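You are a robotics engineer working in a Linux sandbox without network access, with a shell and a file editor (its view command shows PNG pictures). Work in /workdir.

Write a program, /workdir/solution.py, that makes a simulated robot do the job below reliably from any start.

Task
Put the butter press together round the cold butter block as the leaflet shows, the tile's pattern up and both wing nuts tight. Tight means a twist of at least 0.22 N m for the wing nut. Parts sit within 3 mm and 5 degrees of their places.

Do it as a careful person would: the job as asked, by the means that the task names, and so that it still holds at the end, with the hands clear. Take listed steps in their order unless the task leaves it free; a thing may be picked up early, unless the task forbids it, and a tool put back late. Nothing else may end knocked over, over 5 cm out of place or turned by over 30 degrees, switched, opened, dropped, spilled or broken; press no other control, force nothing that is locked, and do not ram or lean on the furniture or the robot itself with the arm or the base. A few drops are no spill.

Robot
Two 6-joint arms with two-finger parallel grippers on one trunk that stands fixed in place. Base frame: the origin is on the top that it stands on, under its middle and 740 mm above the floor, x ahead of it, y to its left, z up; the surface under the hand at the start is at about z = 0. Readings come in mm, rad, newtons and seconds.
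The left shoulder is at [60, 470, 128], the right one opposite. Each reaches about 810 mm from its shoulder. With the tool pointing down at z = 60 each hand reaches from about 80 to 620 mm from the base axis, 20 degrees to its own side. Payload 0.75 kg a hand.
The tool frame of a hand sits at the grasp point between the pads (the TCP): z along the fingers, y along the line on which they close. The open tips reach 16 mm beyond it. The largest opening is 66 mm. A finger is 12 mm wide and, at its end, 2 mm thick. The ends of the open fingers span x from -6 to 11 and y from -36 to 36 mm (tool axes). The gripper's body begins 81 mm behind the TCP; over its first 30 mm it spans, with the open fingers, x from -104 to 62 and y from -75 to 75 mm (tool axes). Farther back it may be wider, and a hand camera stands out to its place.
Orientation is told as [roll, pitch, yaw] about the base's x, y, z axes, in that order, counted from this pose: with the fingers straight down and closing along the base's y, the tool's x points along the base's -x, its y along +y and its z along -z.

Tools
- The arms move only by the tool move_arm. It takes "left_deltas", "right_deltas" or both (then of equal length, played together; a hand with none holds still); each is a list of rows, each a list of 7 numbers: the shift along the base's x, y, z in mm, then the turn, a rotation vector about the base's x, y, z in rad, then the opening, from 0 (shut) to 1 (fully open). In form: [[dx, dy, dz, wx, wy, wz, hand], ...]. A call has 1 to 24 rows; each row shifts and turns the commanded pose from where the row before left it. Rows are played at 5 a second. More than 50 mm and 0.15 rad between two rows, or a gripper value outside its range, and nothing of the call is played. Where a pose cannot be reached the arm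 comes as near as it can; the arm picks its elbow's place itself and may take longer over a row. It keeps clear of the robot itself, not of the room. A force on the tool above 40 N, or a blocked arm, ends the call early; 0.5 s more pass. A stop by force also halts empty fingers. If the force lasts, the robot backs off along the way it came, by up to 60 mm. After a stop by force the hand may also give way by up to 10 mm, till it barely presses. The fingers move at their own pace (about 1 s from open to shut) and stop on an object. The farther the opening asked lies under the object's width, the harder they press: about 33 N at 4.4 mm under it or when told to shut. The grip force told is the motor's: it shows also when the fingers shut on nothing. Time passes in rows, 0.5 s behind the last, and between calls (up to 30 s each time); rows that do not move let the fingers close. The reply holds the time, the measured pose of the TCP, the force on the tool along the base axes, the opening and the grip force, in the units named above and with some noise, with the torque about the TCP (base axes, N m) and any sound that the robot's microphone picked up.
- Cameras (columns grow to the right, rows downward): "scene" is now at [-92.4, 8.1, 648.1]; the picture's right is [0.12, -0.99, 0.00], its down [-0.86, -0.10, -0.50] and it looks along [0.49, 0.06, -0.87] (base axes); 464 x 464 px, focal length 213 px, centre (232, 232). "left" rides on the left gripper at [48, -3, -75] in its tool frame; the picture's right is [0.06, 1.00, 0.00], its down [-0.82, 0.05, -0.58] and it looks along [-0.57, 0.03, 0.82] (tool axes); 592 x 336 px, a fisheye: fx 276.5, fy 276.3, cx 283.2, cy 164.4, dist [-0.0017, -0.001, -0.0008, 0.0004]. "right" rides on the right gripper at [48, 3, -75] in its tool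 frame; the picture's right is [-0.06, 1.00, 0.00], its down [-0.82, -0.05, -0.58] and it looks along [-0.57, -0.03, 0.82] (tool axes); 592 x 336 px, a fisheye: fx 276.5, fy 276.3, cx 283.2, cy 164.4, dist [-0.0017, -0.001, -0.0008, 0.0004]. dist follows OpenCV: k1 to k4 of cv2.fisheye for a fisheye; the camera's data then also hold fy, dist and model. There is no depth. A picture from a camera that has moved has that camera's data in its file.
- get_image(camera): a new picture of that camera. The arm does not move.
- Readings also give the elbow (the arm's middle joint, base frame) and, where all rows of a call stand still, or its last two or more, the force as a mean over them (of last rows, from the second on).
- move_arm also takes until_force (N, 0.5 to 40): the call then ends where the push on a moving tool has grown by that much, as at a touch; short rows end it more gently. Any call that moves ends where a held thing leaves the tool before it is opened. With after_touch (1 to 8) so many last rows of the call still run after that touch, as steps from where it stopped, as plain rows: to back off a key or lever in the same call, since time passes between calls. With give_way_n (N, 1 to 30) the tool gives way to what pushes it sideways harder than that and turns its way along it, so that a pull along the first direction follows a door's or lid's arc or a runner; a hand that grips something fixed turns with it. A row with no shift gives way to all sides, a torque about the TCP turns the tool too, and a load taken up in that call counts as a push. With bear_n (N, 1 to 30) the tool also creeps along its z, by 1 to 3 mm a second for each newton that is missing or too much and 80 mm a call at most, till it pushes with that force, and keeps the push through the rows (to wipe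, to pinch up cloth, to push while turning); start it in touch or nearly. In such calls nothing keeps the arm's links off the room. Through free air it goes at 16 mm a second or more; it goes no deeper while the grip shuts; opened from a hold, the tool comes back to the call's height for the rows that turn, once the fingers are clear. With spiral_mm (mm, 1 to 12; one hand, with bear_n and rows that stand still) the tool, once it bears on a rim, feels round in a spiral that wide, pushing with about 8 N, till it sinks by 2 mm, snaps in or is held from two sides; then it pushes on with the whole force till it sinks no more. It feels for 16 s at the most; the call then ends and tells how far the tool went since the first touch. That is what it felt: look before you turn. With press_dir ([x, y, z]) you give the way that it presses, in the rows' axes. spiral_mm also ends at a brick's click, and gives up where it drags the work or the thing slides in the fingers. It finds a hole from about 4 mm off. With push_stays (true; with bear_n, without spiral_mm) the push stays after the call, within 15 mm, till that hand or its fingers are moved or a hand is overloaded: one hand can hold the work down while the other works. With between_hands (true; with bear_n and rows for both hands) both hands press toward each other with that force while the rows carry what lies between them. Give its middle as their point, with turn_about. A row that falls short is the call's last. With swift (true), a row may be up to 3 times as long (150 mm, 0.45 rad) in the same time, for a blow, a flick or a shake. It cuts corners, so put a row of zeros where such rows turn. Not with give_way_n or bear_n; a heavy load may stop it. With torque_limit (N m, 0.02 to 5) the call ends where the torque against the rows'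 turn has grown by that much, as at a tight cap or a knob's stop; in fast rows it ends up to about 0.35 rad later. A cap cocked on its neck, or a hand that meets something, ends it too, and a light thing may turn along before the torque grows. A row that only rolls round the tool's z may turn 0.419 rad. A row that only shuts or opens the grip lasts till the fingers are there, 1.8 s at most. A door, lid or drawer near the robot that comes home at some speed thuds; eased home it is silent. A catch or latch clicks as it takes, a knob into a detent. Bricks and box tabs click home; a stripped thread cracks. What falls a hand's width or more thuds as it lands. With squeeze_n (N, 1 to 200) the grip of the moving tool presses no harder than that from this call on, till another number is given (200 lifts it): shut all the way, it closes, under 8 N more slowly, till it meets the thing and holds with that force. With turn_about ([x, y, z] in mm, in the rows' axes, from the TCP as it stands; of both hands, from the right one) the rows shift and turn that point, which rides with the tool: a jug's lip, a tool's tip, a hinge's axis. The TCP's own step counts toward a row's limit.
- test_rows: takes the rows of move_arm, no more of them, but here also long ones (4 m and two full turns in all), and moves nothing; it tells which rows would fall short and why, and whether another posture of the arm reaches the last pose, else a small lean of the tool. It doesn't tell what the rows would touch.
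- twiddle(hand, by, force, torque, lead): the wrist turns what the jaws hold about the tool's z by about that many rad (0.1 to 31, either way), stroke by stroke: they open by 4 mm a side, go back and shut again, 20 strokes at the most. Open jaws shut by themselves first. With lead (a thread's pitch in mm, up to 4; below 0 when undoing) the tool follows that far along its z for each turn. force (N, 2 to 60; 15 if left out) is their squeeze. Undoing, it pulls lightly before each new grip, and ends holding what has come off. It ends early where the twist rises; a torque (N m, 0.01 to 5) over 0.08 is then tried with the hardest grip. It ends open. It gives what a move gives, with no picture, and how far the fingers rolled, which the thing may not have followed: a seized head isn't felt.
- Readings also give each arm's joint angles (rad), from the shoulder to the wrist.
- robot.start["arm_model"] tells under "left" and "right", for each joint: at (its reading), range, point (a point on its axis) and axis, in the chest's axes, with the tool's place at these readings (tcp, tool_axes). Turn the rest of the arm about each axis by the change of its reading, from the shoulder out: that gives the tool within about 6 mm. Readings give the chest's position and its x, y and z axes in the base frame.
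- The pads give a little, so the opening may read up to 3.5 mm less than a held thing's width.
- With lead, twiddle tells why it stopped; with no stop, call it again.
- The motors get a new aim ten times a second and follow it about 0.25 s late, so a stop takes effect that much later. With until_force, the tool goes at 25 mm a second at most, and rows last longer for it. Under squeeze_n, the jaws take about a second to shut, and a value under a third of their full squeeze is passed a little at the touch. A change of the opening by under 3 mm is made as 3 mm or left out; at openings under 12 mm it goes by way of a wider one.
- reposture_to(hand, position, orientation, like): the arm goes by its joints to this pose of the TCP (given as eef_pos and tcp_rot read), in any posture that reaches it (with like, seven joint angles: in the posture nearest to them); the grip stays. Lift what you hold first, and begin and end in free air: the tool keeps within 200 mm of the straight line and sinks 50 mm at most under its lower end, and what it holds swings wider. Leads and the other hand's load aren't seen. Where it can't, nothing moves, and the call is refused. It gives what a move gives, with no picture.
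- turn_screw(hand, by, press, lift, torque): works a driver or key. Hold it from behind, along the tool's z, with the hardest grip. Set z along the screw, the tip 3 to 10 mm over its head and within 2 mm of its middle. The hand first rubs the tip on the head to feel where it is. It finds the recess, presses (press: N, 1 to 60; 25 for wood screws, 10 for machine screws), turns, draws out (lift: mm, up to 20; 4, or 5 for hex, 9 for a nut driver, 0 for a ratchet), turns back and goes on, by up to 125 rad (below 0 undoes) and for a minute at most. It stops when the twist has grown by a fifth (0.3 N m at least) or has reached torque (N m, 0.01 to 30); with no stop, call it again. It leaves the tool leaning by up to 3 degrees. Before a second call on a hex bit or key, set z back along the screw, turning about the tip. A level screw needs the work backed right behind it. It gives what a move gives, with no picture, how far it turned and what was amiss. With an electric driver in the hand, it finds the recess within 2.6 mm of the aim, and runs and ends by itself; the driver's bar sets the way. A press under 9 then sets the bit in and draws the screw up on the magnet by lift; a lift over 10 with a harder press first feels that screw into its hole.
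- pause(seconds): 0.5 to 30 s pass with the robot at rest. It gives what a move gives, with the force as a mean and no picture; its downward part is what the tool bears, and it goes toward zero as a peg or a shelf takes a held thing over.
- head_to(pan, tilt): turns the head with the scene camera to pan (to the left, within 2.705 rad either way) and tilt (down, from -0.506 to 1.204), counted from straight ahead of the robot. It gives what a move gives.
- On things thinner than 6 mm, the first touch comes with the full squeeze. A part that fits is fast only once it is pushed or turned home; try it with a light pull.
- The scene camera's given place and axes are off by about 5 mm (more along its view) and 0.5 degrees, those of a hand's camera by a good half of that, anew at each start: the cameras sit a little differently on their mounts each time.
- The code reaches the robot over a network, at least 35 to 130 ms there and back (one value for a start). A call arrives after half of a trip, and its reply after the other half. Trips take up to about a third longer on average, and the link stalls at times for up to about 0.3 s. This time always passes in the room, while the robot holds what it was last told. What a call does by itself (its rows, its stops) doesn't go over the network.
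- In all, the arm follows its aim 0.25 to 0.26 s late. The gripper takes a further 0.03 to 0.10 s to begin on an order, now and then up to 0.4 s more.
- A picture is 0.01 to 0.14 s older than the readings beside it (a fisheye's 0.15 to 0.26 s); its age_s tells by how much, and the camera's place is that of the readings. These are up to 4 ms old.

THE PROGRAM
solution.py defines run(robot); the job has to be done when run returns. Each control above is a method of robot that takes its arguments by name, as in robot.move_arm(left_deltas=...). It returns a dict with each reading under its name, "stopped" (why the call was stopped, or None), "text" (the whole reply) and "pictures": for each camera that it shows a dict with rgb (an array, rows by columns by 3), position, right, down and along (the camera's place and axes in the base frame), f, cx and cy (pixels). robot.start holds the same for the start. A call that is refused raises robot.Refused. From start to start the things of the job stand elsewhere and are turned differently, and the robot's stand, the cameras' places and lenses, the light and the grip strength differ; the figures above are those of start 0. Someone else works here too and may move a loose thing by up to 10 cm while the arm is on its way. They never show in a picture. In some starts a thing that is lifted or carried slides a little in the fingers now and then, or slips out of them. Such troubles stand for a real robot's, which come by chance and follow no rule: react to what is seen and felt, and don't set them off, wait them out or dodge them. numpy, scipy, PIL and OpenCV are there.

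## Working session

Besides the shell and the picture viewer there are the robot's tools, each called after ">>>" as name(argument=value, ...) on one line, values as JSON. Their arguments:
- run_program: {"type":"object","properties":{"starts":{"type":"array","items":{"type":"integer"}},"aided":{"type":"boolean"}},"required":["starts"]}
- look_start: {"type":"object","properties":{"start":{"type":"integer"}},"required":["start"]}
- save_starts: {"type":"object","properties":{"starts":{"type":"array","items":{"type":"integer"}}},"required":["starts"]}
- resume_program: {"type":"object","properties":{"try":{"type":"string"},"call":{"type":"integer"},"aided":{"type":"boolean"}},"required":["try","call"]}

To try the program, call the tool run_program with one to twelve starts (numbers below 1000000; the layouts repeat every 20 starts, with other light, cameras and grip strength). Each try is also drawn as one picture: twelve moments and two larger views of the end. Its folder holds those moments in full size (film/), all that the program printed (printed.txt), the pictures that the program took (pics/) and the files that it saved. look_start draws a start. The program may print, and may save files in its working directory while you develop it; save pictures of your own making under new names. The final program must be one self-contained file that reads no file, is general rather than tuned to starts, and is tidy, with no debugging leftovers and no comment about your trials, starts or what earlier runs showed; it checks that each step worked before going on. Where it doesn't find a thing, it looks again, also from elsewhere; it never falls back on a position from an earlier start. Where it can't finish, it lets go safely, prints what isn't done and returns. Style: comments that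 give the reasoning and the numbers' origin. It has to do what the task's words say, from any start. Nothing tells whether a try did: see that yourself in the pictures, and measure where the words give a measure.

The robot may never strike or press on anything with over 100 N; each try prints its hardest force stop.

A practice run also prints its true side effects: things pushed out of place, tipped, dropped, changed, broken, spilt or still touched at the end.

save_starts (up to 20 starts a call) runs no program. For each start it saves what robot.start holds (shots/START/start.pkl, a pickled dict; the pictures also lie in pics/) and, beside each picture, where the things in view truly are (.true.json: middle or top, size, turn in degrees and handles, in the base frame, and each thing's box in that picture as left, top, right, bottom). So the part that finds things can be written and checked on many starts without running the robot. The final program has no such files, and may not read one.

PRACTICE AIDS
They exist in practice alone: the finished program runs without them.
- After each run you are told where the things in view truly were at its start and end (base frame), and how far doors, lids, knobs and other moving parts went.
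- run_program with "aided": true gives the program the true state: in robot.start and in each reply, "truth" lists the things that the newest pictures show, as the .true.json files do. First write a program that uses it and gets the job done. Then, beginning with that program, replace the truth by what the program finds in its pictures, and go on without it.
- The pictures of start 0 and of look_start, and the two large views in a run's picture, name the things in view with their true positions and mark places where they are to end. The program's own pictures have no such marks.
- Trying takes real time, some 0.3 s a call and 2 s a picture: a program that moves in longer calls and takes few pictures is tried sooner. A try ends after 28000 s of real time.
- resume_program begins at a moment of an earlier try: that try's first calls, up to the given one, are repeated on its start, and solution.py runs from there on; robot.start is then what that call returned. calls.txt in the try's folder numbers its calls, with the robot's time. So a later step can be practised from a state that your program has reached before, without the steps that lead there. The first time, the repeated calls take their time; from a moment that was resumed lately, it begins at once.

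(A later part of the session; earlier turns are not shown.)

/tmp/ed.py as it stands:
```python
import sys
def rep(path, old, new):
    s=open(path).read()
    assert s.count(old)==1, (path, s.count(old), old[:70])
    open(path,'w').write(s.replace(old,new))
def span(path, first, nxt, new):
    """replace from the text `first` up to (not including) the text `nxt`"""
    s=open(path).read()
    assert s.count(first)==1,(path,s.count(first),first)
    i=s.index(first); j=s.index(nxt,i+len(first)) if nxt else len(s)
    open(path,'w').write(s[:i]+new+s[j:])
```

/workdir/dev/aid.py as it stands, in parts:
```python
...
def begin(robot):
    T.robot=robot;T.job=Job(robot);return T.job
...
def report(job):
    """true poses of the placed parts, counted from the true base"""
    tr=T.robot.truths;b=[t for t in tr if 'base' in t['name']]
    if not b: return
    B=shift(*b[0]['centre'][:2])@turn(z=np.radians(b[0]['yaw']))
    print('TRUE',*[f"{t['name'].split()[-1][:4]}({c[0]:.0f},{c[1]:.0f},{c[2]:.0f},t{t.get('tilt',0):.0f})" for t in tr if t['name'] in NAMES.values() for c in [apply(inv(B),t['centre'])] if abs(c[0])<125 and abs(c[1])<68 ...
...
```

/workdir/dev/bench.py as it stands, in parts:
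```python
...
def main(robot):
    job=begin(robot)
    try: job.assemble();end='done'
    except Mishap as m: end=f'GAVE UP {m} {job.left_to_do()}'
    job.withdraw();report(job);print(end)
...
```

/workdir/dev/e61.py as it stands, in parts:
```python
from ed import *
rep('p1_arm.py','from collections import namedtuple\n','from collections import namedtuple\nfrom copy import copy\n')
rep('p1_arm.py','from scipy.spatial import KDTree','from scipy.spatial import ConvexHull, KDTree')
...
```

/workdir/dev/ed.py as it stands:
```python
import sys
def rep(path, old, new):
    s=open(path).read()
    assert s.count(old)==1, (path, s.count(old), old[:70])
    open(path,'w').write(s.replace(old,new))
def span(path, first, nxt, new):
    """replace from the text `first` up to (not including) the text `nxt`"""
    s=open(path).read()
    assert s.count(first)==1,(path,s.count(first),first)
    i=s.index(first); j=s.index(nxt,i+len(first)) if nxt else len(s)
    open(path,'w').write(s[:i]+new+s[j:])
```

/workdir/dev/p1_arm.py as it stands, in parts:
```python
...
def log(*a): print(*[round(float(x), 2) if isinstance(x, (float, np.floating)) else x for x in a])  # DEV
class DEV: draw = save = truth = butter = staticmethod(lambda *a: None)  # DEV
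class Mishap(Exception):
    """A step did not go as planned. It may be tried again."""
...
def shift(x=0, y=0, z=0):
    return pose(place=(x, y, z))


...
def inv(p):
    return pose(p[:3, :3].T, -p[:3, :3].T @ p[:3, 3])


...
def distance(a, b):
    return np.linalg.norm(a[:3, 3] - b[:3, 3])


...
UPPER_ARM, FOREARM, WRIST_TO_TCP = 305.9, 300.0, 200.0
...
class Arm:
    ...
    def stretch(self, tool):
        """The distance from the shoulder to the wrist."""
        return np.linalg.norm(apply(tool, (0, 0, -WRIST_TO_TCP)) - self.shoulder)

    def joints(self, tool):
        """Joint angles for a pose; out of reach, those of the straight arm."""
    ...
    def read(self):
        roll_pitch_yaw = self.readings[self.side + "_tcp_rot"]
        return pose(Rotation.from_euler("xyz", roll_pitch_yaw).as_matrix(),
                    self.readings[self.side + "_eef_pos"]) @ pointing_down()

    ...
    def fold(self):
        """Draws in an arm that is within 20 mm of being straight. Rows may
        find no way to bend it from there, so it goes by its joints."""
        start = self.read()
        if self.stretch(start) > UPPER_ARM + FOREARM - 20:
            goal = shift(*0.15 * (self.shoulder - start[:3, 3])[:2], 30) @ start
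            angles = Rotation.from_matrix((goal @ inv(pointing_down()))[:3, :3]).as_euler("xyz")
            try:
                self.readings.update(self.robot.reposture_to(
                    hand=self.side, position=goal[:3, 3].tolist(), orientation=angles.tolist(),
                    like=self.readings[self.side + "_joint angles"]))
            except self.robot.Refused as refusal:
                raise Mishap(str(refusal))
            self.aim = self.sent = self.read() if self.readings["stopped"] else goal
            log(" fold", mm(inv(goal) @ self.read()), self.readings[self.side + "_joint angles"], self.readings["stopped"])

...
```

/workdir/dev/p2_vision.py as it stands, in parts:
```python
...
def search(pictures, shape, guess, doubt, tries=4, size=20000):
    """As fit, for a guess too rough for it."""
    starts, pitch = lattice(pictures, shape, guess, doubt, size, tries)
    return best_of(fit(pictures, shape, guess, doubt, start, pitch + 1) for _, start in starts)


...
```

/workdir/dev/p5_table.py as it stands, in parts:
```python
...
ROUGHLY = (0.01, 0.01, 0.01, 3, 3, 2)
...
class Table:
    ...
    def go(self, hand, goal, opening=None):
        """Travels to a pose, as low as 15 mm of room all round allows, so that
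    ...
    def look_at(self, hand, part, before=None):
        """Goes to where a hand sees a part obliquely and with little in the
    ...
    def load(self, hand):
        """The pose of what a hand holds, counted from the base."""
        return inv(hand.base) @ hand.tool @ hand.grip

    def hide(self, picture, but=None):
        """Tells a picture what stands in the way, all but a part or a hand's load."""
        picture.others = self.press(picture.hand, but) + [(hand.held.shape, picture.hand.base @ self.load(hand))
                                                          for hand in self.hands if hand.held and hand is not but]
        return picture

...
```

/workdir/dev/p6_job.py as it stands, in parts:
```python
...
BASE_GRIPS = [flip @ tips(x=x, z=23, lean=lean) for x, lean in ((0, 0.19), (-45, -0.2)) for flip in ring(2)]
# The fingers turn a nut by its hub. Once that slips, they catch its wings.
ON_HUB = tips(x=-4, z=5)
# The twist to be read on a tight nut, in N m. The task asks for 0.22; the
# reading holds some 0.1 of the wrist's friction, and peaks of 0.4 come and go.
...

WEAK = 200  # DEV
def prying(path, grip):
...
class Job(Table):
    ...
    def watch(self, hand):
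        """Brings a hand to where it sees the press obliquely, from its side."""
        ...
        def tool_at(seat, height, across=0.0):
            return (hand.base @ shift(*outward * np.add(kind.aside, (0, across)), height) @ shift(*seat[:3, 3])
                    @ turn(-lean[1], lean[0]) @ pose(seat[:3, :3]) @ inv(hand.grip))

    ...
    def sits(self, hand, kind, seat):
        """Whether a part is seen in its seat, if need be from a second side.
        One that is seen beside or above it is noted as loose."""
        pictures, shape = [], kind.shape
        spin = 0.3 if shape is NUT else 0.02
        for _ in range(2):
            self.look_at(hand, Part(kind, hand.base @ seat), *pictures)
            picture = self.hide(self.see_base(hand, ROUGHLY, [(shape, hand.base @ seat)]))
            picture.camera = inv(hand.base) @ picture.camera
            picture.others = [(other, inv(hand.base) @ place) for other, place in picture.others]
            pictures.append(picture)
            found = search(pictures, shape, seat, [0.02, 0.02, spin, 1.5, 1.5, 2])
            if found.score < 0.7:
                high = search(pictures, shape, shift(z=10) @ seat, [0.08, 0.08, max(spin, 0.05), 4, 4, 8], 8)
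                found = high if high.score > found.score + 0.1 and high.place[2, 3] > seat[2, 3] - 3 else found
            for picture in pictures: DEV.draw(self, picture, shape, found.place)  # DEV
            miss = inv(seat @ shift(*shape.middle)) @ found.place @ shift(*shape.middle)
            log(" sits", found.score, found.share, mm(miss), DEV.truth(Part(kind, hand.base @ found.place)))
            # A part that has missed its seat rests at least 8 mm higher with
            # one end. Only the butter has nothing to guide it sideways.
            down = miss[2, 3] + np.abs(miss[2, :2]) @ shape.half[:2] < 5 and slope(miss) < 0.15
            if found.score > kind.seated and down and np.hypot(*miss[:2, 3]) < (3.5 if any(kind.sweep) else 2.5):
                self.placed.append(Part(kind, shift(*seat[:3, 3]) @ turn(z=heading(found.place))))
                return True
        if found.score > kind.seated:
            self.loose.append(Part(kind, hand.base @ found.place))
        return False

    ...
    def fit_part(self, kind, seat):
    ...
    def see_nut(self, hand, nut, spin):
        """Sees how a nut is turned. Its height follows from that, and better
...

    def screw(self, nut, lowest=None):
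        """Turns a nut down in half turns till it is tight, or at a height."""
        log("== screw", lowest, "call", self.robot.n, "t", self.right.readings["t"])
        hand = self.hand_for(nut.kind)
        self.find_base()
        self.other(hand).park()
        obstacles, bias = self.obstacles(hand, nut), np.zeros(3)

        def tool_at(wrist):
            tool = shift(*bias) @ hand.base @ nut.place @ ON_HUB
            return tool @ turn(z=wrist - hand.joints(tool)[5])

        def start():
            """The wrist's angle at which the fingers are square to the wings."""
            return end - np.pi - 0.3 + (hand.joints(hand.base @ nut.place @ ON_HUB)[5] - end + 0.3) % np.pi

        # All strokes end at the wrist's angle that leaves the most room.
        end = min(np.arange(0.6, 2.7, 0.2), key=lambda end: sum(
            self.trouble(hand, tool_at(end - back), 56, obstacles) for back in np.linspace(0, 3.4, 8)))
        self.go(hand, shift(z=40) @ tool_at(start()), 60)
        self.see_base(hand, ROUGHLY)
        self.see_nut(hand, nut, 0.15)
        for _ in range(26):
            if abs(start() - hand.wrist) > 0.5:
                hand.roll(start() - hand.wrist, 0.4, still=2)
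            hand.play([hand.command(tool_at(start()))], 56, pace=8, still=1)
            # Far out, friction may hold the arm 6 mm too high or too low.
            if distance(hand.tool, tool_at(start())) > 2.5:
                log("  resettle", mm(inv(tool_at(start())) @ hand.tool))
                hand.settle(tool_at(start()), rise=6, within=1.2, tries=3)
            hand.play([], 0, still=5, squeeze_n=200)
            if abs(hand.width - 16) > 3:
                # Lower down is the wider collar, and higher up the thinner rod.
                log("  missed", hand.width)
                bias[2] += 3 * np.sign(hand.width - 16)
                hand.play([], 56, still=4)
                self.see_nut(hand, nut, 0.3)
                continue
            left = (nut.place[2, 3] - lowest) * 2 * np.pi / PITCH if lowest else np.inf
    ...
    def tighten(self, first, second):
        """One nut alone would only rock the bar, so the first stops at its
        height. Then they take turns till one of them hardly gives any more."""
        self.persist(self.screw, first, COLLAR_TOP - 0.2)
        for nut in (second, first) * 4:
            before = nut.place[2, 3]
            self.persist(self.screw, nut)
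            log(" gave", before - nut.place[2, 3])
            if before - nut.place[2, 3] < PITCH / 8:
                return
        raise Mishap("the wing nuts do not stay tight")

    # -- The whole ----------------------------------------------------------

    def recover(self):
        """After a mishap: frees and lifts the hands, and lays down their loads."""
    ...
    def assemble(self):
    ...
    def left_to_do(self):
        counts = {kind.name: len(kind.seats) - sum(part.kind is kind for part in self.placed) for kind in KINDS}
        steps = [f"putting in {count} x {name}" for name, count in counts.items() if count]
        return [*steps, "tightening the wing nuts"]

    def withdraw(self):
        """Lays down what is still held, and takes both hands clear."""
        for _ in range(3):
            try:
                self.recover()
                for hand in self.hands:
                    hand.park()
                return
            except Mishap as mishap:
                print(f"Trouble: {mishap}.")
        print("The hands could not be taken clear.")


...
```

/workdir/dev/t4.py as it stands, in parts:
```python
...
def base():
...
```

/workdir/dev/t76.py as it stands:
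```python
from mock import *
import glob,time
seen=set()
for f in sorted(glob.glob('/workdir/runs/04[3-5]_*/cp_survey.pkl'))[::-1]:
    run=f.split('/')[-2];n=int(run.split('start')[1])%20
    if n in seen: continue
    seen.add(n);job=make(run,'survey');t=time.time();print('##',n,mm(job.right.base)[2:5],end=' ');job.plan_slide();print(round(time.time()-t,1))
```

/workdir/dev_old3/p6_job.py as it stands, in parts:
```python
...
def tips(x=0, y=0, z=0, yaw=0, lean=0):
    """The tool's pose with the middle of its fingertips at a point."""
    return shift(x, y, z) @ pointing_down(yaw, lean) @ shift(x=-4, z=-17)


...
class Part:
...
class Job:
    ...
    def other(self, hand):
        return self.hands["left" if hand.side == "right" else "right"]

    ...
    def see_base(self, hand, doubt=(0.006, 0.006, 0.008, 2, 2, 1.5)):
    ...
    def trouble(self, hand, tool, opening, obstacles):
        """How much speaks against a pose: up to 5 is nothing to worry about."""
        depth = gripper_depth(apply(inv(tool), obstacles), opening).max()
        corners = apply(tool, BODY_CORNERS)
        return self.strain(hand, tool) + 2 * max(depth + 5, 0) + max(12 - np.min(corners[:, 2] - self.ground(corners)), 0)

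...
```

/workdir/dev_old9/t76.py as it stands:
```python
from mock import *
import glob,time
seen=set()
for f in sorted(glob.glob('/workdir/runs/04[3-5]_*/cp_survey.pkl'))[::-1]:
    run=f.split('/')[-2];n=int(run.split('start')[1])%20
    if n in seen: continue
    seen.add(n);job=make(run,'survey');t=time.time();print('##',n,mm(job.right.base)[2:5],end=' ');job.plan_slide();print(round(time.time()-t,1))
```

```bash
cd /workdir/dev; python3 t76.py 2>&1 | paste -sd' ' | sed 's/## /\n/g' | sed -e 's/  */ /g' | cut -c1-190; cd ..; for f in runs/05[01]_*/log.pkl; do python3 - $f <<'EOF'
import sys;sys.path.insert(0,'dev');import harness
L=harness.load(sys.argv[1]);print(sys.argv[1].split('/')[1][4:],[round(max(o.get(s+'_grip_force',0) for _,_,o in L[:200] if isinstance(o,dict))) for s in('left','right')],end='; ')
EOF
done
```

```text
11 [3102.3 312.8 -72. ] slide 1224.13 -> 5.59 0.0 [ 0. 0. -300. 220. 20. 0.] plan 4.91 14 right 0.73 37.7 [ 0.45 0.53 13.6 0.24] 6.6 
10 [424. 295.1 -36.9] slide 606.21 -> 5.61 0.0 [ 0. 0. -300. 220. 20. 0.] plan 4.29 11 right 0.71 -37.7 [10.99 10.23 0.62 43.29] 6.1 
9 [2361. 328.3 -7.1] slide 411.6 -> 5.48 0.0 [ 0. 0. -300. 220. 20. 0.] plan 5.12 15 left 0.39 -0.72 [ 0.18 0.12 10.12 10.97] 6.4 
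8 [3026. 378.7 31.7] slide 1274.23 -> 11.88 1.73 [ 0. 0. -300. 210. 30. 0.] plan 8.47 19 left 0.4 -0.72 [0.42 0.4 6.41 6.15] 7.3 
7 [ 70.6 340.6 66.8] slide 1348.33 -> 5.64 4.06 [ 0. 0. -300. 220. 20. 0.] plan 10.27 13 left 1.4 37.7 [ 4.18 4.42 16.65 1.88] 6.5 
6 [2980.9 328. -47.6] slide 901.07 -> 5.63 0.0 [ 0. 0. -300. 220. 20. 0.] plan 5.09 15 right 0.89 -0.72 [0.09 0.1 4.65 4.75] 6.9 
5 [ 72.8 348.7 122.8] slide 3044.64 -> 5.61 3.25 [ 0. 0. -300. 220. 20. 0.] plan 8.5 15 left 0.42 0.72 [ 0.35 0.43 15.27 0.25] 7.0 
4 [2922.2 312.8 110. ] slide 1948.23 -> 12.54 0.46 [ 0. 0. -300. 210. 30. 0.] plan 4.46 12 left 0.41 -0.72 [0. 0. 1.54 4.98] 7.1 
3 [1134.7 323.7 82.7] slide 1994.95 -> 12.52 2.85 [ 0. 0. -300. 210. 30. 0.] plan 11.27 23 left 0.31 37.7 [ 20.83 23. 121.77 0.32] 5.8 
2 [ 59.7 321.1 1.1] slide 502.03 -> 12.18 0.18 [ 0. 0. -300. 210. 30. 0.] plan 5.2 15 left 0.5 0.72 [0.03 0.04 7.37 7.48] 6.9 
1 [1566.3 341.4 43. ] slide 1280.5 -> 5.63 0.0 [ 0. 0. -300. 220. 20. 0.] plan 477.32 19 left 0.25 37.7 [28.2 29.5 79.79 8.58] 5.8 
0 [1581.6 357.2 42.1] slide 1445.26 -> 5.61 0.0 [ 0. 0. -300. 220. 20. 0.] plan 255.2 21 left 1.58 37.7 [23.18 24.22 66.36 8.93] 5.9 
15 [1782. 346.3 -20.6] slide 901.59 -> 5.56 0.0 [ 0. 0. -300. 220. 20. 0.] plan 8.84 19 right 1.62 37.7 [11.62 12.69 62.84 2.5 ] 6.0 
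13 [825.8 360.3 -68.5] slide 2012.41 -> 5.56 0.0 [ 0. 0. -300. 220. 20. 0.] plan 5.64 16 right 0.71 -37.7 [ 9.1 8.2 0.31 56.03] 6.0 
12 [437.7 341.3 6.5] slide 911.56 -> 5.41 0.0 [ 0. 0. -300. 220. 20. 0.] plan 6.53 16 left 0.79 0.72 [ 1.14 1.3 17.86 17.43] 6.2 
17 [2919.9 342.1 14.4] slide 573.97 -> 5.54 0.0 [ 0. 0. -300. 220. 20. 0.] plan 5.2 15 left 0.39 -0.72 [0.2 0.2 4.46 4.45] 6.9 
19 [589.6 284.6 83.7] slide 1419.52 -> 6.5 3.48 [ 0. 0. -300. 210. 20. 0.] plan 9.62 14 left 1.02 0.72 [ 1.47 1.71 32.92 13.08] 6.0 
18 [2546. 372.3 85.6] slide 2105.92 -> 23.3 9.27 [ 0. 0. -200. 210. 30. 0.] plan 15.58 16 left 0.31 37.7 [ 2.07 2.23 15.31 0.97] 7.0 
16 [659.7 312.7 -25. ] slide 732.87 -> 5.58 0.0 [ 0. 0. -300. 220. 20. 0.] plan 6.2 14 right 0.71 -37.7 [17.34 16.23 1.54 61.38] 5.9 
14 [102.2 321.8 62.5] slide 1057.06 -> 5.57 0.0 [ 0. 0. -300. 220. 20. 0.] plan 4.54 13 left 1.39 37.7 [ 3.84 4.28 30.33 0.21] 6.4
start152 [32, 31]; start153 [28, 28]; start154 [25, 24]; start157 [34, 34]; start163 [28, 27]; start175 [28, 28]; start176 [33, 34]; start201 [22, 21]; start203 [23, 22]; start204 [33, 34]; start209 [34, 33]; start211 [34, 34]; start154 [25, 0]; start160 [32, 0]; start163 [28, 0]; start174 [26, 0]; start176 [0, 33]; start179 [33, 0]; start201 [22, 0]; start203 [23, 0]; 
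```

```bash
cd /workdir; sed -i 's/^WEAK = 200/WEAK = 20/' dev/p6_job.py
```

```text
(no output)
```

>>> run_program(starts=[154,176,203,201,167,152], aided=true)

```text
start 154: the program ran to its end; ended at 186 s after 90 calls; force stops 0; side effects: none; picture: runs/052_start154/film.png
truly, at the start (base frame, mm): butter press base middle [324.0, 63.0, 68.0], turned -174.0 degrees; pattern tile middle [152.0, -296.0, 15.0], turned -148.0 degrees; cold butter block middle [134.0, -124.0, 17.0], turned -129.0 degrees; long side board middle [270.0, 442.0, 40.0], turned -97.0 degrees; short end board middle [397.0, 459.0, 36.0], turned -97.0 degrees; spacer collar middle [475.0, -288.0, 11.0], turned 149.0 degrees; long side board middle [328.0, 435.0, 40.0], turned -97.0 degrees; short end board middle [394.0, 332.0, 36.0], turned -97.0 degrees; spacer collar middle [303.0, -123.0, 14.0], turned -84.0 degrees; red peg middle [477.0, 481.0, 39.0], turned 83.0 degrees; red peg middle [472.0, 446.0, 39.0], turned 83.0 degrees; red peg middle [468.0, 410.0, 39.0], turned 83.0 degrees; red peg middle [464.0, 374.0, 39.0], turned 83.0 degrees; plunger bar middle [339.0, -295.0, 23.0], turned 74.0 degrees; wing nut middle [439.0, -211.0, 17.0], turned -119.0 degrees; wing nut middle [384.0, -136.0, 17.0], turned -98.0 degrees
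truly, at the end (base frame, mm): butter press base middle [222.0, 17.0, 68.0], turned 160.0 degrees; pattern tile middle [152.0, -296.0, 15.0], turned -148.0 degrees; cold butter block middle [134.0, -124.0, 17.0], turned -129.0 degrees; long side board middle [270.0, 442.0, 40.0], turned -97.0 degrees; short end board middle [397.0, 459.0, 36.0], turned -97.0 degrees; long side board middle [328.0, 435.0, 40.0], turned -97.0 degrees; short end board middle [394.0, 332.0, 36.0], turned -97.0 degrees; spacer collar middle [303.0, -123.0, 14.0], turned -84.0 degrees; plunger bar middle [339.0, -295.0, 23.0], turned 74.0 degrees; wing nut middle [439.0, -211.0, 17.0], turned -119.0 degrees; wing nut middle [384.0, -136.0, 17.0], turned -98.0 degrees; green parts board middle [366.0, 400.0, 12.0], turned -97.0 degrees; vinegar cruet middle [275.0, -690.0, 46.0], turned 90.0 degrees; green parts board middle [331.0, -249.0, 4.0], turned -96.0 degrees; salt shaker middle [195.0, -690.0, 31.0], turned 90.0 degrees; oil cruet middle [115.0, -690.0, 46.0], turned 90.0 degrees
251s real, cpu 42, mem 235 0 troubles | [   0.     0.  -341.7  219.1   16.2    0. ]

start 176: the program ran to its end; ended at 221 s after 113 calls; force stops 0; side effects: none; picture: runs/052_start176/film.png
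truly, at the start (base frame, mm): butter press base middle [312.0, -21.0, 68.0], turned -142.0 degrees; pattern tile middle [242.0, -408.0, 18.0], turned -170.0 degrees; cold butter block middle [135.0, -222.0, 17.0], turned 140.0 degrees; long side board middle [253.0, 336.0, 40.0], turned -101.0 degrees; short end board middle [381.0, 343.0, 36.0], turned -101.0 degrees; spacer collar middle [461.0, -200.0, 14.0], turned 78.0 degrees; long side board middle [310.0, 324.0, 40.0], turned -101.0 degrees; short end board middle [368.0, 217.0, 36.0], turned -101.0 degrees; spacer collar middle [499.0, -265.0, 14.0], turned 79.0 degrees; red peg middle [462.0, 359.0, 39.0], turned 79.0 degrees; red peg middle [455.0, 324.0, 39.0], turned 79.0 degrees; red peg middle [448.0, 288.0, 39.0], turned 79.0 degrees; red peg middle [440.0, 253.0, 39.0], turned 79.0 degrees; plunger bar middle [378.0, -371.0, 23.0], turned -105.0 degrees; wing nut middle [542.0, -330.0, 9.0], turned -150.0 degrees; wing nut middle [496.0, -467.0, 8.0], turned -31.0 degrees
truly, at the end (base frame, mm): butter press base middle [218.0, 26.0, 68.0], turned 165.0 degrees; pattern tile middle [242.0, -408.0, 18.0], turned -170.0 degrees; cold butter block middle [135.0, -222.0, 17.0], turned 140.0 degrees; long side board middle [253.0, 336.0, 40.0], turned -101.0 degrees; short end board middle [381.0, 343.0, 36.0], turned -101.0 degrees; spacer collar middle [461.0, -200.0, 14.0], turned 78.0 degrees; long side board middle [310.0, 324.0, 40.0], turned -101.0 degrees; short end board middle [368.0, 217.0, 36.0], turned -101.0 degrees; spacer collar middle [499.0, -265.0, 14.0], turned 79.0 degrees; red peg middle [455.0, 324.0, 39.0], turned 79.0 degrees; red peg middle [448.0, 288.0, 39.0], turned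 79.0 degrees; red peg middle [440.0, 253.0, 39.0], turned 79.0 degrees; plunger bar middle [378.0, -371.0, 23.0], turned -105.0 degrees; wing nut middle [542.0, -330.0, 9.0], turned -150.0 degrees; wing nut middle [496.0, -467.0, 8.0], turned -31.0 degrees; green parts board middle [376.0, -319.0, 4.0], turned -92.0 degrees
286s real, cpu 51, mem 235 0 troubles | [   0.     0.  -286.2  221.    24.2    0. ]

start 203: the program ran to its end; ended at 218 s after 117 calls; force stops 0; side effects: none; picture: runs/052_start203/film.png
truly, at the start (base frame, mm): butter press base middle [319.0, 80.0, 68.0], turned 65.0 degrees; pattern tile middle [216.0, -287.0, 16.0], turned -123.0 degrees; cold butter block middle [102.0, -129.0, 17.0], turned -4.0 degrees; long side board middle [268.0, 455.0, 40.0], turned -97.0 degrees; short end board middle [395.0, 471.0, 36.0], turned -97.0 degrees; spacer collar middle [422.0, -275.0, 14.0], turned 1.0 degrees; long side board middle [325.0, 448.0, 40.0], turned -97.0 degrees; short end board middle [390.0, 344.0, 36.0], turned -97.0 degrees; spacer collar middle [425.0, -234.0, 14.0], turned 180.0 degrees; red peg middle [474.0, 493.0, 39.0], turned 83.0 degrees; red peg middle [470.0, 457.0, 39.0], turned 83.0 degrees; red peg middle [465.0, 421.0, 39.0], turned 83.0 degrees; red peg middle [460.0, 385.0, 39.0], turned 83.0 degrees; plunger bar middle [370.0, -222.0, 23.0], turned -90.0 degrees; wing nut middle [514.0, -278.0, 10.0], turned -76.0 degrees; wing nut middle [512.0, -187.0, 17.0], turned 116.0 degrees
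truly, at the end (base frame, mm): butter press base middle [198.0, 30.0, 68.0], turned 162.0 degrees; pattern tile middle [216.0, -287.0, 16.0], turned -123.0 degrees; cold butter block middle [102.0, -129.0, 17.0], turned -4.0 degrees; long side board middle [268.0, 455.0, 40.0], turned -97.0 degrees; short end board middle [395.0, 471.0, 36.0], turned -97.0 degrees; spacer collar middle [422.0, -275.0, 14.0], turned 1.0 degrees; long side board middle [325.0, 448.0, 40.0], turned -97.0 degrees; short end board middle [390.0, 344.0, 36.0], turned -97.0 degrees; spacer collar middle [425.0, -234.0, 14.0], turned 180.0 degrees; red peg middle [474.0, 493.0, 39.0], turned 83.0 degrees; red peg middle [470.0, 457.0, 39.0], turned 83.0 degrees; red peg middle [465.0, 421.0, 39.0], turned 83.0 degrees; red peg middle [460.0, 385.0, 39.0], turned 83.0 degrees; plunger bar middle [370.0, -222.0, 23.0], turned -90.0 degrees; wing nut middle [514.0, -278.0, 10.0], turned -76.0 degrees; wing nut middle [512.0, -187.0, 17.0], turned 116.0 degrees
303s real, cpu 53, mem 233 0 troubles | [   0.     0.  -315.8  203.9   28.5    0. ]

start 201: the program ran to its end; ended at 207 s after 107 calls; force stops 0; side effects: none; picture: runs/052_start201/film.png
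truly, at the start (base frame, mm): butter press base middle [344.0, 46.0, 68.0], turned -90.0 degrees; pattern tile middle [187.0, -327.0, 18.0], turned -122.0 degrees; cold butter block middle [167.0, -146.0, 23.0], turned 72.0 degrees; long side board middle [202.0, 387.0, 40.0], turned -96.0 degrees; short end board middle [329.0, 406.0, 36.0], turned -96.0 degrees; spacer collar middle [466.0, -355.0, 11.0], turned -94.0 degrees; long side board middle [260.0, 381.0, 40.0], turned -96.0 degrees; short end board middle [328.0, 280.0, 36.0], turned -96.0 degrees; spacer collar middle [424.0, -348.0, 14.0], turned -94.0 degrees; red peg middle [407.0, 431.0, 39.0], turned 84.0 degrees; red peg middle [404.0, 395.0, 39.0], turned 84.0 degrees; red peg middle [400.0, 359.0, 39.0], turned 84.0 degrees; red peg middle [397.0, 323.0, 39.0], turned 84.0 degrees; plunger bar middle [320.0, -272.0, 23.0], turned -90.0 degrees; wing nut middle [418.0, -109.0, 9.0], turned 47.0 degrees; wing nut middle [391.0, -399.0, 17.0], turned -141.0 degrees
truly, at the end (base frame, mm): butter press base middle [225.0, 21.0, 68.0], turned -18.0 degrees; pattern tile middle [187.0, -327.0, 18.0], turned -122.0 degrees; cold butter block middle [167.0, -146.0, 23.0], turned 72.0 degrees; long side board middle [202.0, 387.0, 40.0], turned -96.0 degrees; short end board middle [329.0, 406.0, 36.0], turned -96.0 degrees; spacer collar middle [466.0, -355.0, 11.0], turned -94.0 degrees; long side board middle [260.0, 381.0, 40.0], turned -96.0 degrees; short end board middle [328.0, 280.0, 36.0], turned -96.0 degrees; spacer collar middle [424.0, -348.0, 14.0], turned -94.0 degrees; red peg middle [407.0, 431.0, 39.0], turned 84.0 degrees; red peg middle [404.0, 395.0, 39.0], turned 84.0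 degrees; red peg middle [400.0, 359.0, 39.0], turned 84.0 degrees; red peg middle [397.0, 323.0, 39.0], turned 84.0 degrees; plunger bar middle [320.0, -272.0, 23.0], turned -90.0 degrees; wing nut middle [418.0, -109.0, 9.0], turned 47.0 degrees; wing nut middle [391.0, -399.0, 17.0], turned -141.0 degrees
273s real, cpu 49, mem 231 0 troubles | [   0.     0.  -309.4  223.3   17.5    0. ]

start 167: the program ran to its end; ended at 178 s after 88 calls; force stops 0; side effects: none; picture: runs/052_start167/film.png
truly, at the start (base frame, mm): butter press base middle [337.0, 67.0, 68.0], turned 4.0 degrees; pattern tile middle [243.0, -259.0, 18.0], turned 15.0 degrees; cold butter block middle [198.0, -152.0, 22.0], turned -180.0 degrees; long side board middle [237.0, 330.0, 40.0], turned -85.0 degrees; short end board middle [358.0, 373.0, 36.0], turned -85.0 degrees; spacer collar middle [391.0, -303.0, 14.0], turned 156.0 degrees; long side board middle [295.0, 335.0, 40.0], turned -85.0 degrees; short end board middle [380.0, 248.0, 36.0], turned -85.0 degrees; spacer collar middle [497.0, -209.0, 14.0], turned 2.0 degrees; red peg middle [431.0, 411.0, 39.0], turned 95.0 degrees; red peg middle [434.0, 375.0, 39.0], turned 95.0 degrees; red peg middle [437.0, 339.0, 39.0], turned 95.0 degrees; red peg middle [440.0, 303.0, 39.0], turned 95.0 degrees; plunger bar middle [348.0, -236.0, 23.0], turned -104.0 degrees; wing nut middle [460.0, -294.0, 17.0], turned 49.0 degrees; wing nut middle [406.0, -261.0, 17.0], turned -1.0 degrees
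truly, at the end (base frame, mm): butter press base middle [214.0, 18.0, 68.0], turned -18.0 degrees; pattern tile middle [243.0, -259.0, 18.0], turned 15.0 degrees; cold butter block middle [198.0, -152.0, 22.0], turned -180.0 degrees; long side board middle [237.0, 330.0, 40.0], turned -85.0 degrees; short end board middle [358.0, 373.0, 36.0], turned -85.0 degrees; spacer collar middle [391.0, -303.0, 14.0], turned 156.0 degrees; long side board middle [295.0, 335.0, 40.0], turned -85.0 degrees; short end board middle [380.0, 248.0, 36.0], turned -85.0 degrees; spacer collar middle [497.0, -209.0, 14.0], turned 2.0 degrees; red peg middle [431.0, 411.0, 39.0], turned 95.0 degrees; red peg middle [434.0, 375.0, 39.0], turned 95.0 degrees; red peg middle [437.0, 339.0, 39.0], turned 95.0 degrees; red peg middle [440.0, 303.0, 39.0], turned 95.0 degrees; plunger bar middle [348.0, -236.0, 23.0], turned -104.0 degrees; wing nut middle [460.0, -294.0, 17.0], turned 49.0 degrees; wing nut middle [406.0, -261.0, 17.0], turned -1.0 degrees
232s real, cpu 41, mem 234 0 troubles | [   0.     0.  -308.3  216.5   18.1    0. ]

start 152: the program ran to its end; ended at 233 s after 131 calls; force stops 0; side effects: none; picture: runs/052_start152/film.png
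truly, at the start (base frame, mm): butter press base middle [349.0, 4.0, 68.0], turned -155.0 degrees; pattern tile middle [248.0, -373.0, 18.0], turned -18.0 degrees; cold butter block middle [244.0, -201.0, 25.0], turned 162.0 degrees; long side board middle [256.0, 328.0, 40.0], turned -91.0 degrees; short end board middle [380.0, 358.0, 36.0], turned -91.0 degrees; spacer collar middle [437.0, -185.0, 11.0], turned 102.0 degrees; long side board middle [314.0, 327.0, 40.0], turned -91.0 degrees; short end board middle [390.0, 232.0, 36.0], turned -91.0 degrees; spacer collar middle [457.0, -257.0, 14.0], turned -166.0 degrees; red peg middle [457.0, 389.0, 39.0], turned 89.0 degrees; red peg middle [456.0, 353.0, 39.0], turned 89.0 degrees; red peg middle [456.0, 317.0, 39.0], turned 89.0 degrees; red peg middle [455.0, 281.0, 39.0], turned 89.0 degrees; plunger bar middle [370.0, -322.0, 23.0], turned -90.0 degrees; wing nut middle [478.0, -341.0, 17.0], turned -17.0 degrees; green parts board middle [355.0, 296.0, 12.0], turned -91.0 degrees
truly, at the end (base frame, mm): butter press base middle [232.0, 17.0, 68.0], turned 161.0 degrees; pattern tile middle [248.0, -373.0, 18.0], turned -18.0 degrees; cold butter block middle [244.0, -201.0, 25.0], turned 162.0 degrees; long side board middle [256.0, 328.0, 40.0], turned -91.0 degrees; short end board middle [380.0, 358.0, 36.0], turned -91.0 degrees; spacer collar middle [437.0, -185.0, 11.0], turned 102.0 degrees; long side board middle [314.0, 327.0, 40.0], turned -91.0 degrees; short end board middle [390.0, 232.0, 36.0], turned -91.0 degrees; spacer collar middle [457.0, -257.0, 14.0], turned -166.0 degrees; red peg middle [457.0, 389.0, 39.0], turned 89.0 degrees; red peg middle [456.0, 353.0, 39.0],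 turned 89.0 degrees; red peg middle [456.0, 317.0, 39.0], turned 89.0 degrees; red peg middle [455.0, 281.0, 39.0], turned 89.0 degrees; plunger bar middle [370.0, -322.0, 23.0], turned -90.0 degrees; wing nut middle [478.0, -341.0, 17.0], turned -17.0 degrees; wing nut middle [503.0, -468.0, 8.0], turned 21.0 degrees
312s real, cpu 53, mem 235 0 troubles | [   0.     0.  -324.8  224.4   17.7    0. ]
```

```bash
cd /workdir; for s in 154 176 203 201 167 152; do echo "$s: $(grep -E '^slide' runs/052_start$s/out.txt | awk '{printf "%s ", $2}') steps $(grep -c ' step' runs/052_start$s/out.txt) $(grep -c Trouble runs/052_start$s/out.txt)"; done; grep -E " step|^slide| plan" runs/052_start152/out.txt | sed -e 's/, 68.0//' -e 's/\.0,/,/g' | cut -c1-150 | head -50; grep -n WEAK dev/p6_job.py
```

```text
154: 1054.11 5.61  steps 14 0
176: 726.97 313.57 9.04  steps 20 0
203: 2003.86 362.73 11.66  steps 23 0
201: 1277.36 241.76 6.51  steps 18 0
167: 1336.42 4.87  steps 14 0
152: 915.68 747.29 6.74  steps 29 0
slide 915.68 -> 5.54 0.0 [   0.    0. -300.  220.   20.    0.]
 plan 6.94 16 left 0.78 0.72 [ 1.94  1.61  8.4  29.  ]
   step 0 [-5.3  8.5 -6.7] [0. 0. 0.] slid 0 -0.04 [  9. -18.   3.] 0.73 [([348, 6.0], -156.0)]
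   step 1 [-3.2  3.1 -8.8] [-3.  5. -4.] slid -1 -0.11 [  9. -18.  -1.] 0.85 [([340, 21.0], -159.0)]
   step 2 [ -2.1  -0.6 -10.1] [-5.  7. -9.] slid -2 -0.17 [  7. -12.  -1.] 1.3 [([332, 34.0], -163.0)]
   step 3 [ -2.1  -0.3 -11.4] [ -6.   7. -15.] slid -4 -0.24 [  9. -18.   2.] 1.04 [([326, 43.0], -167.0)]
   step 4 [ -1.5  -1.2 -10.7] [ -8.   6. -22.] slid -7 -0.3 [  7. -16.   1.] 0.99 [([318, 54.0], -171.0)]
   step 5 [ -2.1   0.2 -11.2] [ -9.   6. -29.] slid -9 -0.36 [  7. -14.   3.] 1.2 [([313, 62.0], -176.0)]
   step 6 [-2.6  0.2 -9.8] [-10.   6. -35.] slid -13 -0.41 [  8. -15.   0.] 1.13 [([307, 72.0], 179.0)]
   step 7 [-10.2  -9.1  -8.9] [-11.   6. -41.] slid -13 -0.41 [ 10. -11.   2.] 1.66 [([305, 75.0], 178.0)]
   step 7 [-10.2  -9.1  -8.4] [-18.  -3. -45.] slid -14 -0.42 [6. 3. 2.] 1.39 [([305, 75.0], 177.0)]
   step 7 [-10.2  -9.   -8.5] [-24.  -9. -45.] slid -14 -0.43 [8. 5. 5.] 1.26 [([305, 75.0], 177.0)]
   step 7 [-10.3  -8.7  -8.4] [-30. -14. -45.] slid -14 -0.42 [8. 8. 6.] 0.83 [([305, 75.0], 177.0)]
   step 8 [-18.1 -12.8  -8.9] [-36. -19. -45.] slid -16 -0.41 [10. 14.  8.] 0.97 [([303, 73.0], 176.0)]
   step 8 [-12.7  -6.   -6.8] [-47. -27. -45.] slid -23 -0.39 [10. 19.  7.] 1.4 [([298, 66.0], 175.0)]
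slide 747.29 -> 5.54 0.0 [   0.    0. -300.  220.   20.    0.]
 plan 3.07 9 left 0.42 0.72 [0.28 0.35 9.65 0.07]
   step 0 [-8.3 -5.4 -2.9] [0. 0. 0.] slid 0 -0.0 [2. 2. 1.] 0.1 [([297, 66.0], 175.0)]
   step 1 [-17.  -10.9  -5.6] [-5. -3. -2.] slid 0 -0.0 [ 6.  5. -2.] 0.31 [([297, 66.0], 175.0)]
   step 1 [-17.  -10.7  -5.5] [-15. -10.  -5.] slid 0 -0.01 [7. 9. 1.] 0.59 [([297, 66.0], 175.0)]
   step 1 [-17.3 -10.4  -5.5] [-25. -16.  -8.] slid -1 -0.03 [ 7. 14.  3.] 0.99 [([297, 66.0], 175.0)]
   step 1 [-17.2 -10.   -5.5] [-36. -22. -12.] slid -1 -0.04 [10. 16.  4.] 1.24 [([297, 66.0], 175.0)]
   step 1 [-10.4  -2.4  -4.9] [-46. -28. -15.] slid -5 -0.09 [11. 16.  5.] 1.61 [([291, 58.0], 174.0)]
   step 2 [-11.6   0.6  -7.1] [-50. -29. -18.] slid -12 -0.13 [13. 16.  6.] 1.76 [([283, 50.0], 174.0)]
   step 3 [-10.3   3.4  -8. ] [-52. -26. -22.] slid -19 -0.18 [19.  6.  8.] 1.59 [([273, 40.0], 173.0)]
   step 4 [6.  6.9 0.8] [-56. -23. -27.] slid -19 -0.16 [13. -1.  0.] 1.38 [([247, 31.0], 166.0)]
   step 5 [4.  2.5 1.9] [-19.  -5. -27.] slid -20 -0.2 [ 4. -5.  4.] 0.66 [([241, 29.0], 164.0)]
   step 6 [-4.8 -3.4 -0.8] [-16.  -4. -25.] slid -20 -0.2 [ 6. -5.  1.] 0.76 [([241, 29.0], 164.0)]
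   step 7 [-13.5  -9.1  -3.4] [-19.  -6. -26.] slid -20 -0.2 [7. 4. 3.] 0.78 [([241, 29.0], 164.0)]
   step 7 [-13.2  -9.   -3.5] [-27. -11. -28.] slid -20 -0.2 [ 9. 12.  3.] 1.39 [([241, 29.0], 164.0)]
   step 7 [-13.3  -8.8  -3.4] [-35. -17. -30.] slid -20 -0.21 [10. 18.  6.] 1.61 [([241, 29.0], 164.0)]
   step 7 [-11.3  -4.8  -2.4] [-43. -22. -32.] slid -21 -0.22 [10. 21.  9.] 1.87 [([239, 25.0], 164.0)]
   step 7 [-4.   3.8  2.4] [-50. -25. -33.] slid -20 -0.2 [14. 10.  5.] 2.57 [([232, 17.0], 161.0)]
slide 6.74 -> 5.54 0.0 [   0.    0. -300.  220.   20.    0.]
31:WEAK = 20  # DEV
113:        hand.play([], 0, still=6, squeeze_n=WEAK)
```

```bash
cd /workdir/dev; cat > e72.py <<'EOF'
from ed import *
P='p6_job.py'
rep(P,"WEAK = 20  # DEV\n","")
rep(P,"squeeze_n=WEAK","squeeze_n=200")
# the bar's check
span(P,"        pictures, shape = [], kind.shape\n        spin","            pictures.append(picture)\n            found = search(pictures, shape, seat",
'''        pictures, shape = [], kind.shape
        spin = 0.3 if shape is NUT else 0.02
        # From above, the bar hides too much of the base.
        for eye in (self.other(hand) if shape is BAR else hand, hand):
            self.look_at(hand, Part(kind, hand.base @ seat), *pictures) if eye is hand else self.watch(eye)
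            picture = self.hide(self.see_base(eye, ROUGHLY, [(shape, eye.base @ seat)]))
            picture.camera = inv(eye.base) @ picture.camera
            picture.others = [(other, inv(eye.base) @ place) for other, place in picture.others]
''')
# strokes
rep(P,'''            """The wrist's angle at which the fingers are square to the wings."""
            return end - np.pi - 0.3 + (hand.joints(hand.base @ nut.place @ ON_HUB)[5] - end + 0.3) % np.pi
''','''            """The wrist's angle at which the fingers are square to the wings."""
            return end - SHORTEST_STROKE - (end - SHORTEST_STROKE - hand.joints(hand.base @ nut.place @ ON_HUB)[5]) % np.pi
''')
rep(P,'''        end = min(np.arange(0.6, 2.7, 0.2), key=lambda end: sum(
            self.trouble(hand, tool_at(end - back), 56, obstacles) for back in np.linspace(0, 3.4, 8)))
        self.go(hand, shift(z=40) @ tool_at(start()), 60)
        self.see_base(hand, ROUGHLY)
        self.see_nut(hand, nut, 0.15)
''','''        sweep = np.linspace(0, np.pi + SHORTEST_STROKE, 10)
        end = min(np.arange(1.4, 2.7, 0.2),
                  key=lambda end: sum(self.trouble(hand, tool_at(end - back), 56, obstacles) for back in sweep))
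        log(" end", end, np.array([self.trouble(hand, tool_at(end - back), 56, obstacles) for back in sweep]))
        self.go(hand, shift(z=40) @ tool_at(start()), 60)
        self.see_base(hand, ROUGHLY)
        try:
            self.see_nut(hand, nut, 0.15)
        except Mishap:
            self.put_back(hand, nut)
            raise
''')
rep(P,'''    def screw(self, nut, lowest=None):''','''    def put_back(self, hand, nut):
        """A nut that has not yet caught its thread may have come off the rod."""
        self.placed, self.astray = [part for part in self.placed if part is not nut], (hand.base @ nut.place)[:3, 3]
        if not self.sits(hand, nut.kind, nut.place):
            self.fit_part(nut.kind, min(nut.kind.seats, key=lambda seat: distance(seat, nut.place)))
        nut.place, self.placed[-1] = self.placed[-1].place, nut

    def screw(self, nut, lowest=None):''')
rep(P,'''# The fingers turn a nut by its hub. Once that slips, they catch its wings.
ON_HUB = tips(x=-4, z=5)
''','''# The fingers turn a nut by its hub. Once that slips, they catch its wings,
# 0.7 rad later; so a stroke has to be well longer than that.
ON_HUB, SHORTEST_STROKE = tips(x=-4, z=5), 1.1
''')
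span('p1_arm.py','        start = self.read()\n        if self.stretch(start)','            goal = shift(*0.15','''        for _ in range(3):
            start = self.read()
            if self.stretch(start) < UPPER_ARM + FOREARM - 20:
                return
''')
EOF
python3 e72.py; sed -n '/def fold/,/def swing/p' p1_arm.py; cd ..; for d in runs/050_*; do echo $(basename $d) $(grep -E "^  nut" $d/out.txt | sed -E 's/.*\] (-?[0-9.]+) .*/\1/' | tail -6 | paste -sd' ') "|" $(grep " gave" $d/out.txt | awk '{print $2}' | paste -sd' '); done
```

```text
    def fold(self):
        """Draws in an arm that is within 20 mm of being straight. Rows may
        find no way to bend it from there, so it goes by its joints."""
        for _ in range(3):
            start = self.read()
            if self.stretch(start) < UPPER_ARM + FOREARM - 20:
                return
            goal = shift(*0.15 * (self.shoulder - start[:3, 3])[:2], 30) @ start
            angles = Rotation.from_matrix((goal @ inv(pointing_down()))[:3, :3]).as_euler("xyz")
            try:
                self.readings.update(self.robot.reposture_to(
                    hand=self.side, position=goal[:3, 3].tolist(), orientation=angles.tolist(),
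                    like=self.readings[self.side + "_joint angles"]))
            except self.robot.Refused as refusal:
                raise Mishap(str(refusal))
            self.aim = self.sent = self.read() if self.readings["stopped"] else goal
            log(" fold", mm(inv(goal) @ self.read()), self.readings[self.side + "_joint angles"], self.readings["stopped"])

    def swing(self, start, goal):
050_start152 0.21 -0.42 -0.99 -0.2 -0.38 -0.34 | 8.38 0.03
050_start153 -0.74 -0.19 -0.31 -0.84 -0.63 -0.78 | 8.13 0.51 0.01
050_start154 -0.82 -0.19 -0.4 -0.74 -0.69 -0.87 | 8.19 0.4 0.04
050_start157 -0.89 -0.89 -0.89 -1.07 -0.19 -0.33 | 8.44 0.03
050_start163 -0.99 -0.99 -0.99 -0.99 -0.99 -1.01 | 8.33 0.18 0.07
050_start175 -0.75 -0.2 -0.28 -0.78 -0.64 -0.78 | 8.14 0.44 0.01
050_start176 -0.84 -0.19 -0.37 -0.93 -0.71 -0.92 | 8.21 0.6 0.1
050_start201 -0.1 -0.23 -0.23 -0.7 -0.68 -0.91 | 8.18 0.45 0.09
050_start203 7.22 7.22 7.22 7.22 7.22 7.22 |
050_start204 0.26 -0.41 -0.36 -0.99 -0.19 -0.35 | 8.35 0.07
050_start209 -1.02 -0.2 -0.33 -0.92 -0.91 -1.03 | 8.41 0.6 -0.0
050_start211 0.89 0.27 -0.36 -1.02 -0.2 -0.34 | 8.38 0.04
```

```bash
cd /workdir/dev; cat > e73.py <<'EOF'
from ed import *
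P='p6_job.py'
rep(P,'''            if before - nut.place[2, 3] < PITCH / 8:
                return
        raise Mishap("the wing nuts do not stay tight")
''','''            if before - nut.place[2, 3] < PITCH / 8:
                break
        else:
            raise Mishap("the wing nuts do not stay tight")
        if max(first.place[2, 3], second.place[2, 3]) > COLLAR_TOP + 3:
            raise Mishap("a wing nut binds before it is down on its collar")
''')
rep(P,'''            return end - SHORTEST_STROKE - (end - SHORTEST_STROKE - hand.joints(hand.base @ nut.place @ ON_HUB)[5]) % np.pi
''','''            latest = end - SHORTEST_STROKE
            return latest - (latest - hand.joints(hand.base @ nut.place @ ON_HUB)[5]) % np.pi
''')
EOF
python3 e73.py; cat stress.py; cat > bench2.py <<'EOF'
import sys,os; sys.path.insert(0,'/workdir/dev')
from aid import *
import p6_job
def main(robot):
    job=begin(robot)
    if os.getcwd().endswith('start182'):
        # the second nut is taken for placed, though it lies on the mat
        real=job.fit_part;state=[0]
        def fit_part(kind,seat):
            if kind.shape is NUT and seat is kind.seats[1] and not state[0]:
                state[0]=1;job.loose[:]=[p for p in job.loose if p.kind is not kind];job.placed.append(Part(kind,seat));return
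            real(kind,seat)
        job.fit_part=fit_part
    try: job.assemble();end='done'
    except Mishap as m: end=f'GAVE UP {m} {job.left_to_do()}'
    job.withdraw();report(job);print(end)
def run(robot): harness.go(robot,main)
EOF
timeout 500 python3 mock.py 040_start73 survey 2>&1 | tail -3; cp bench2.py ../solution.py; cd ..; rm -rf dev_old10; cp -r dev dev_old10
```

```text
"""dev only: lets parts fall on their way to the press, to practise the recovery"""
import sys; sys.path.insert(0,'/workdir/dev')
from aid import *
import p6_job
p6_job.ATTEMPTS=5
_put=Job.put
def main(robot):
    seed=int(os.getcwd().split('start')[-1]);rng=np.random.default_rng(seed);done=set()
    def put(self,hand,seat):
        kind=hand.held;n=len(self.placed)
        if n not in done:
            done.add(n)
            if rng.random()<(0.3 if seed%2 else 0.4*(n>=6)):
                goal=min((hand.base@shift(z=kind.hover+15)@seat@s@inv(hand.grip) for s in ring(kind.turns)),key=hand.strain)
                back=hand.tool[:3,3]-goal[:3,3];back[2]=0;d=rng.choice([0,0,30,60,100]);off=back/np.linalg.norm(back)*d+np.r_[rng.normal(0,4,2),0]
                goal=shift(*off)@goal
                if d: goal=hand.true(hand.raised(hand.command(goal),125 if n<10 else 150))
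                self.go(hand,goal)
                print('DROP',kind.name,d,mm(self.over(hand,seat))[3:])
                hand.held=None;hand.play([],hand.width+14,still=5);hand.rise(20);hand.play([],0,still=5);hand.held=kind
                raise Slip('dropped')
        return _put(self,hand,seat)
    Job.put=put
    job=begin(robot)
    try: job.assemble();end='done'
    except Mishap as m: end=f'GAVE UP {m} {job.left_to_do()[:1]}'
    job.withdraw();report(job);print(end)
def run(robot): harness.go(robot,main)
  File "/workdir/dev/p6_job.py", line 649, in tighten
    raise Mishap("the wing nuts do not stay tight")
p1_arm.Mishap: the wing nuts do not stay tight
```

```bash
cd /workdir/dev; cat mock.py; timeout 500 python3 mock.py 040_start73 survey 2>&1 | grep -E "gave|stroke|end " | tail -12 | cut -c1-150
```

```text
"""dry run: an ideal arm and a vision that always agrees with the guess. python3 mock.py run checkpoint [quiet]"""
from aid import *
import p4_hand,p5_table,p6_job,p2_vision
class Mock:
    class Refused(Exception): pass
    def __init__(s,run):
        s.start=harness.unpack(next(iter(harness.load(run)))[2]);s.n=0;s.truths=[];s.contact={'left':0,'right':0};s.t=0;s.worst=0
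    def attach(s,job): s.job=job;s.pose={h.side:h.read() for h in job.hands};s.width={h.side:h.width for h in job.hands};s.tq=0
    def reply(s):
        o={'stopped':None,'text':'','t':s.t}
        for side,p in s.pose.items():
            o[side+'_eef_pos']=list(p[:3,3]);o[side+'_tcp_rot']=list(Rotation.from_matrix((p@inv(pointing_down()))[:3,:3]).as_euler('xyz'))
            o[side+'_gripper_width']=s.width[side];o[side+'_wrist_force']=[0,0,0];o[side+'_torque']=[0,0,s.tq]
        return o
    def move_arm(s,**kw):
        s.n+=1;stopped=None
        for h in s.job.hands:
            rows=kw.get(h.side+'_deltas',[])
            assert len(rows)<=24
            for r in rows:
                assert np.linalg.norm(r[:3])<=50 and np.linalg.norm(r[3:6])<=0.419 and 0<=r[6]<=1,r
                p=s.pose[h.side];q=pose((turn(*r[3:6])@p)[:3,:3],p[:3,3]+r[:3]-np.array([0,0,0.5*('bear_n' in kw)]))
                s.pose[h.side]=q;s.width[h.side]=max(r[6]*66,s.contact[h.side]) if r[6]==0 else r[6]*66;s.t+=.2
                if h.stretch(q)>604: print('   STRETCH',h.side,h.stretch(q))
            if rows: s.t+=.5
        if 'torque_limit' in kw and any(p.place[2,3]<118 for p in s.job.placed[-2:]): stopped='the torque grew';s.tq=1
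        return dict(s.reply(),stopped=stopped)
    def get_image(s,camera):
        s.n+=1;return dict(s.reply(),pictures=s.start['pictures'])
def agree(pictures,shape,guess,*a,**k): return Fit(guess,0.9,1,np.eye(6))
for m in (p4_hand,p5_table,p6_job): m.search=agree;m.orient=lambda *a,**k:Fit(np.eye(4),0,0,np.eye(6));m.scan=lambda *a,**k:[]
DEV.draw=DEV.save=DEV.truth=DEV.butter=staticmethod(lambda *a:None);DEV.limit=.5
Part.has_colour=lambda *a:True
_grasp,_screw,_drag,_choose=Job.grasp,Job.screw,Job.drag,Job.choose
def grasp(self,hand,part,grip): self.robot.contact[hand.side]=grip.width-1;return _grasp(self,hand,part,grip)
def screw(self,*a): self.robot.contact['right']=16;self.robot.tq=0;return _screw(self,*a)
def drag(self,hand,*a): self.robot.contact[hand.side]=56;return _drag(self,hand,*a)
Job.grasp,Job.screw,Job.drag=grasp,screw,drag
def make(run,cp):
    r=Mock(run);job=harness.restore(run,cp,r,KINDS);r.attach(job);T.robot=r
    job.tried=[];job.holes=[p.middle*(1,1,0) for p in job.loose if p.kind.shape is PEG]
    return job
if __name__=='__main__':
    job=make(sys.argv[1],sys.argv[2])
    job.survey=lambda:None;job.assemble();job.withdraw();print('done',job.robot.t,job.robot.n)
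 end 2.2 [97.84 97.28 96.86 96.57 96.42 96.39 96.51 96.75 97.13 97.64]
 stroke 3.09 3.09 16 [0 0 0] 1 True
 gave 0.63
 end 2.4 [126.97 126.7  127.38 125.15 127.77 125.24 125.64 126.99 125.42 128.7 ]
 stroke 3.79 2.39 16 [0 0 0] 1 True
 gave 0.49
 end 2.4 [103.27 102.97 102.09 100.03 101.43 101.54 101.9  101.7  100.3  102.37]
 stroke 3.29 3.29 16 [0 0 0] 1 True
 gave 0.66
 end 2.0 [129.22 128.36 127.12 130.45 126.66 128.06 127.87 127.29 131.28 128.17]
 stroke 4.09 2.39 16 [0 0 0] 1 True
 gave 0.49
```

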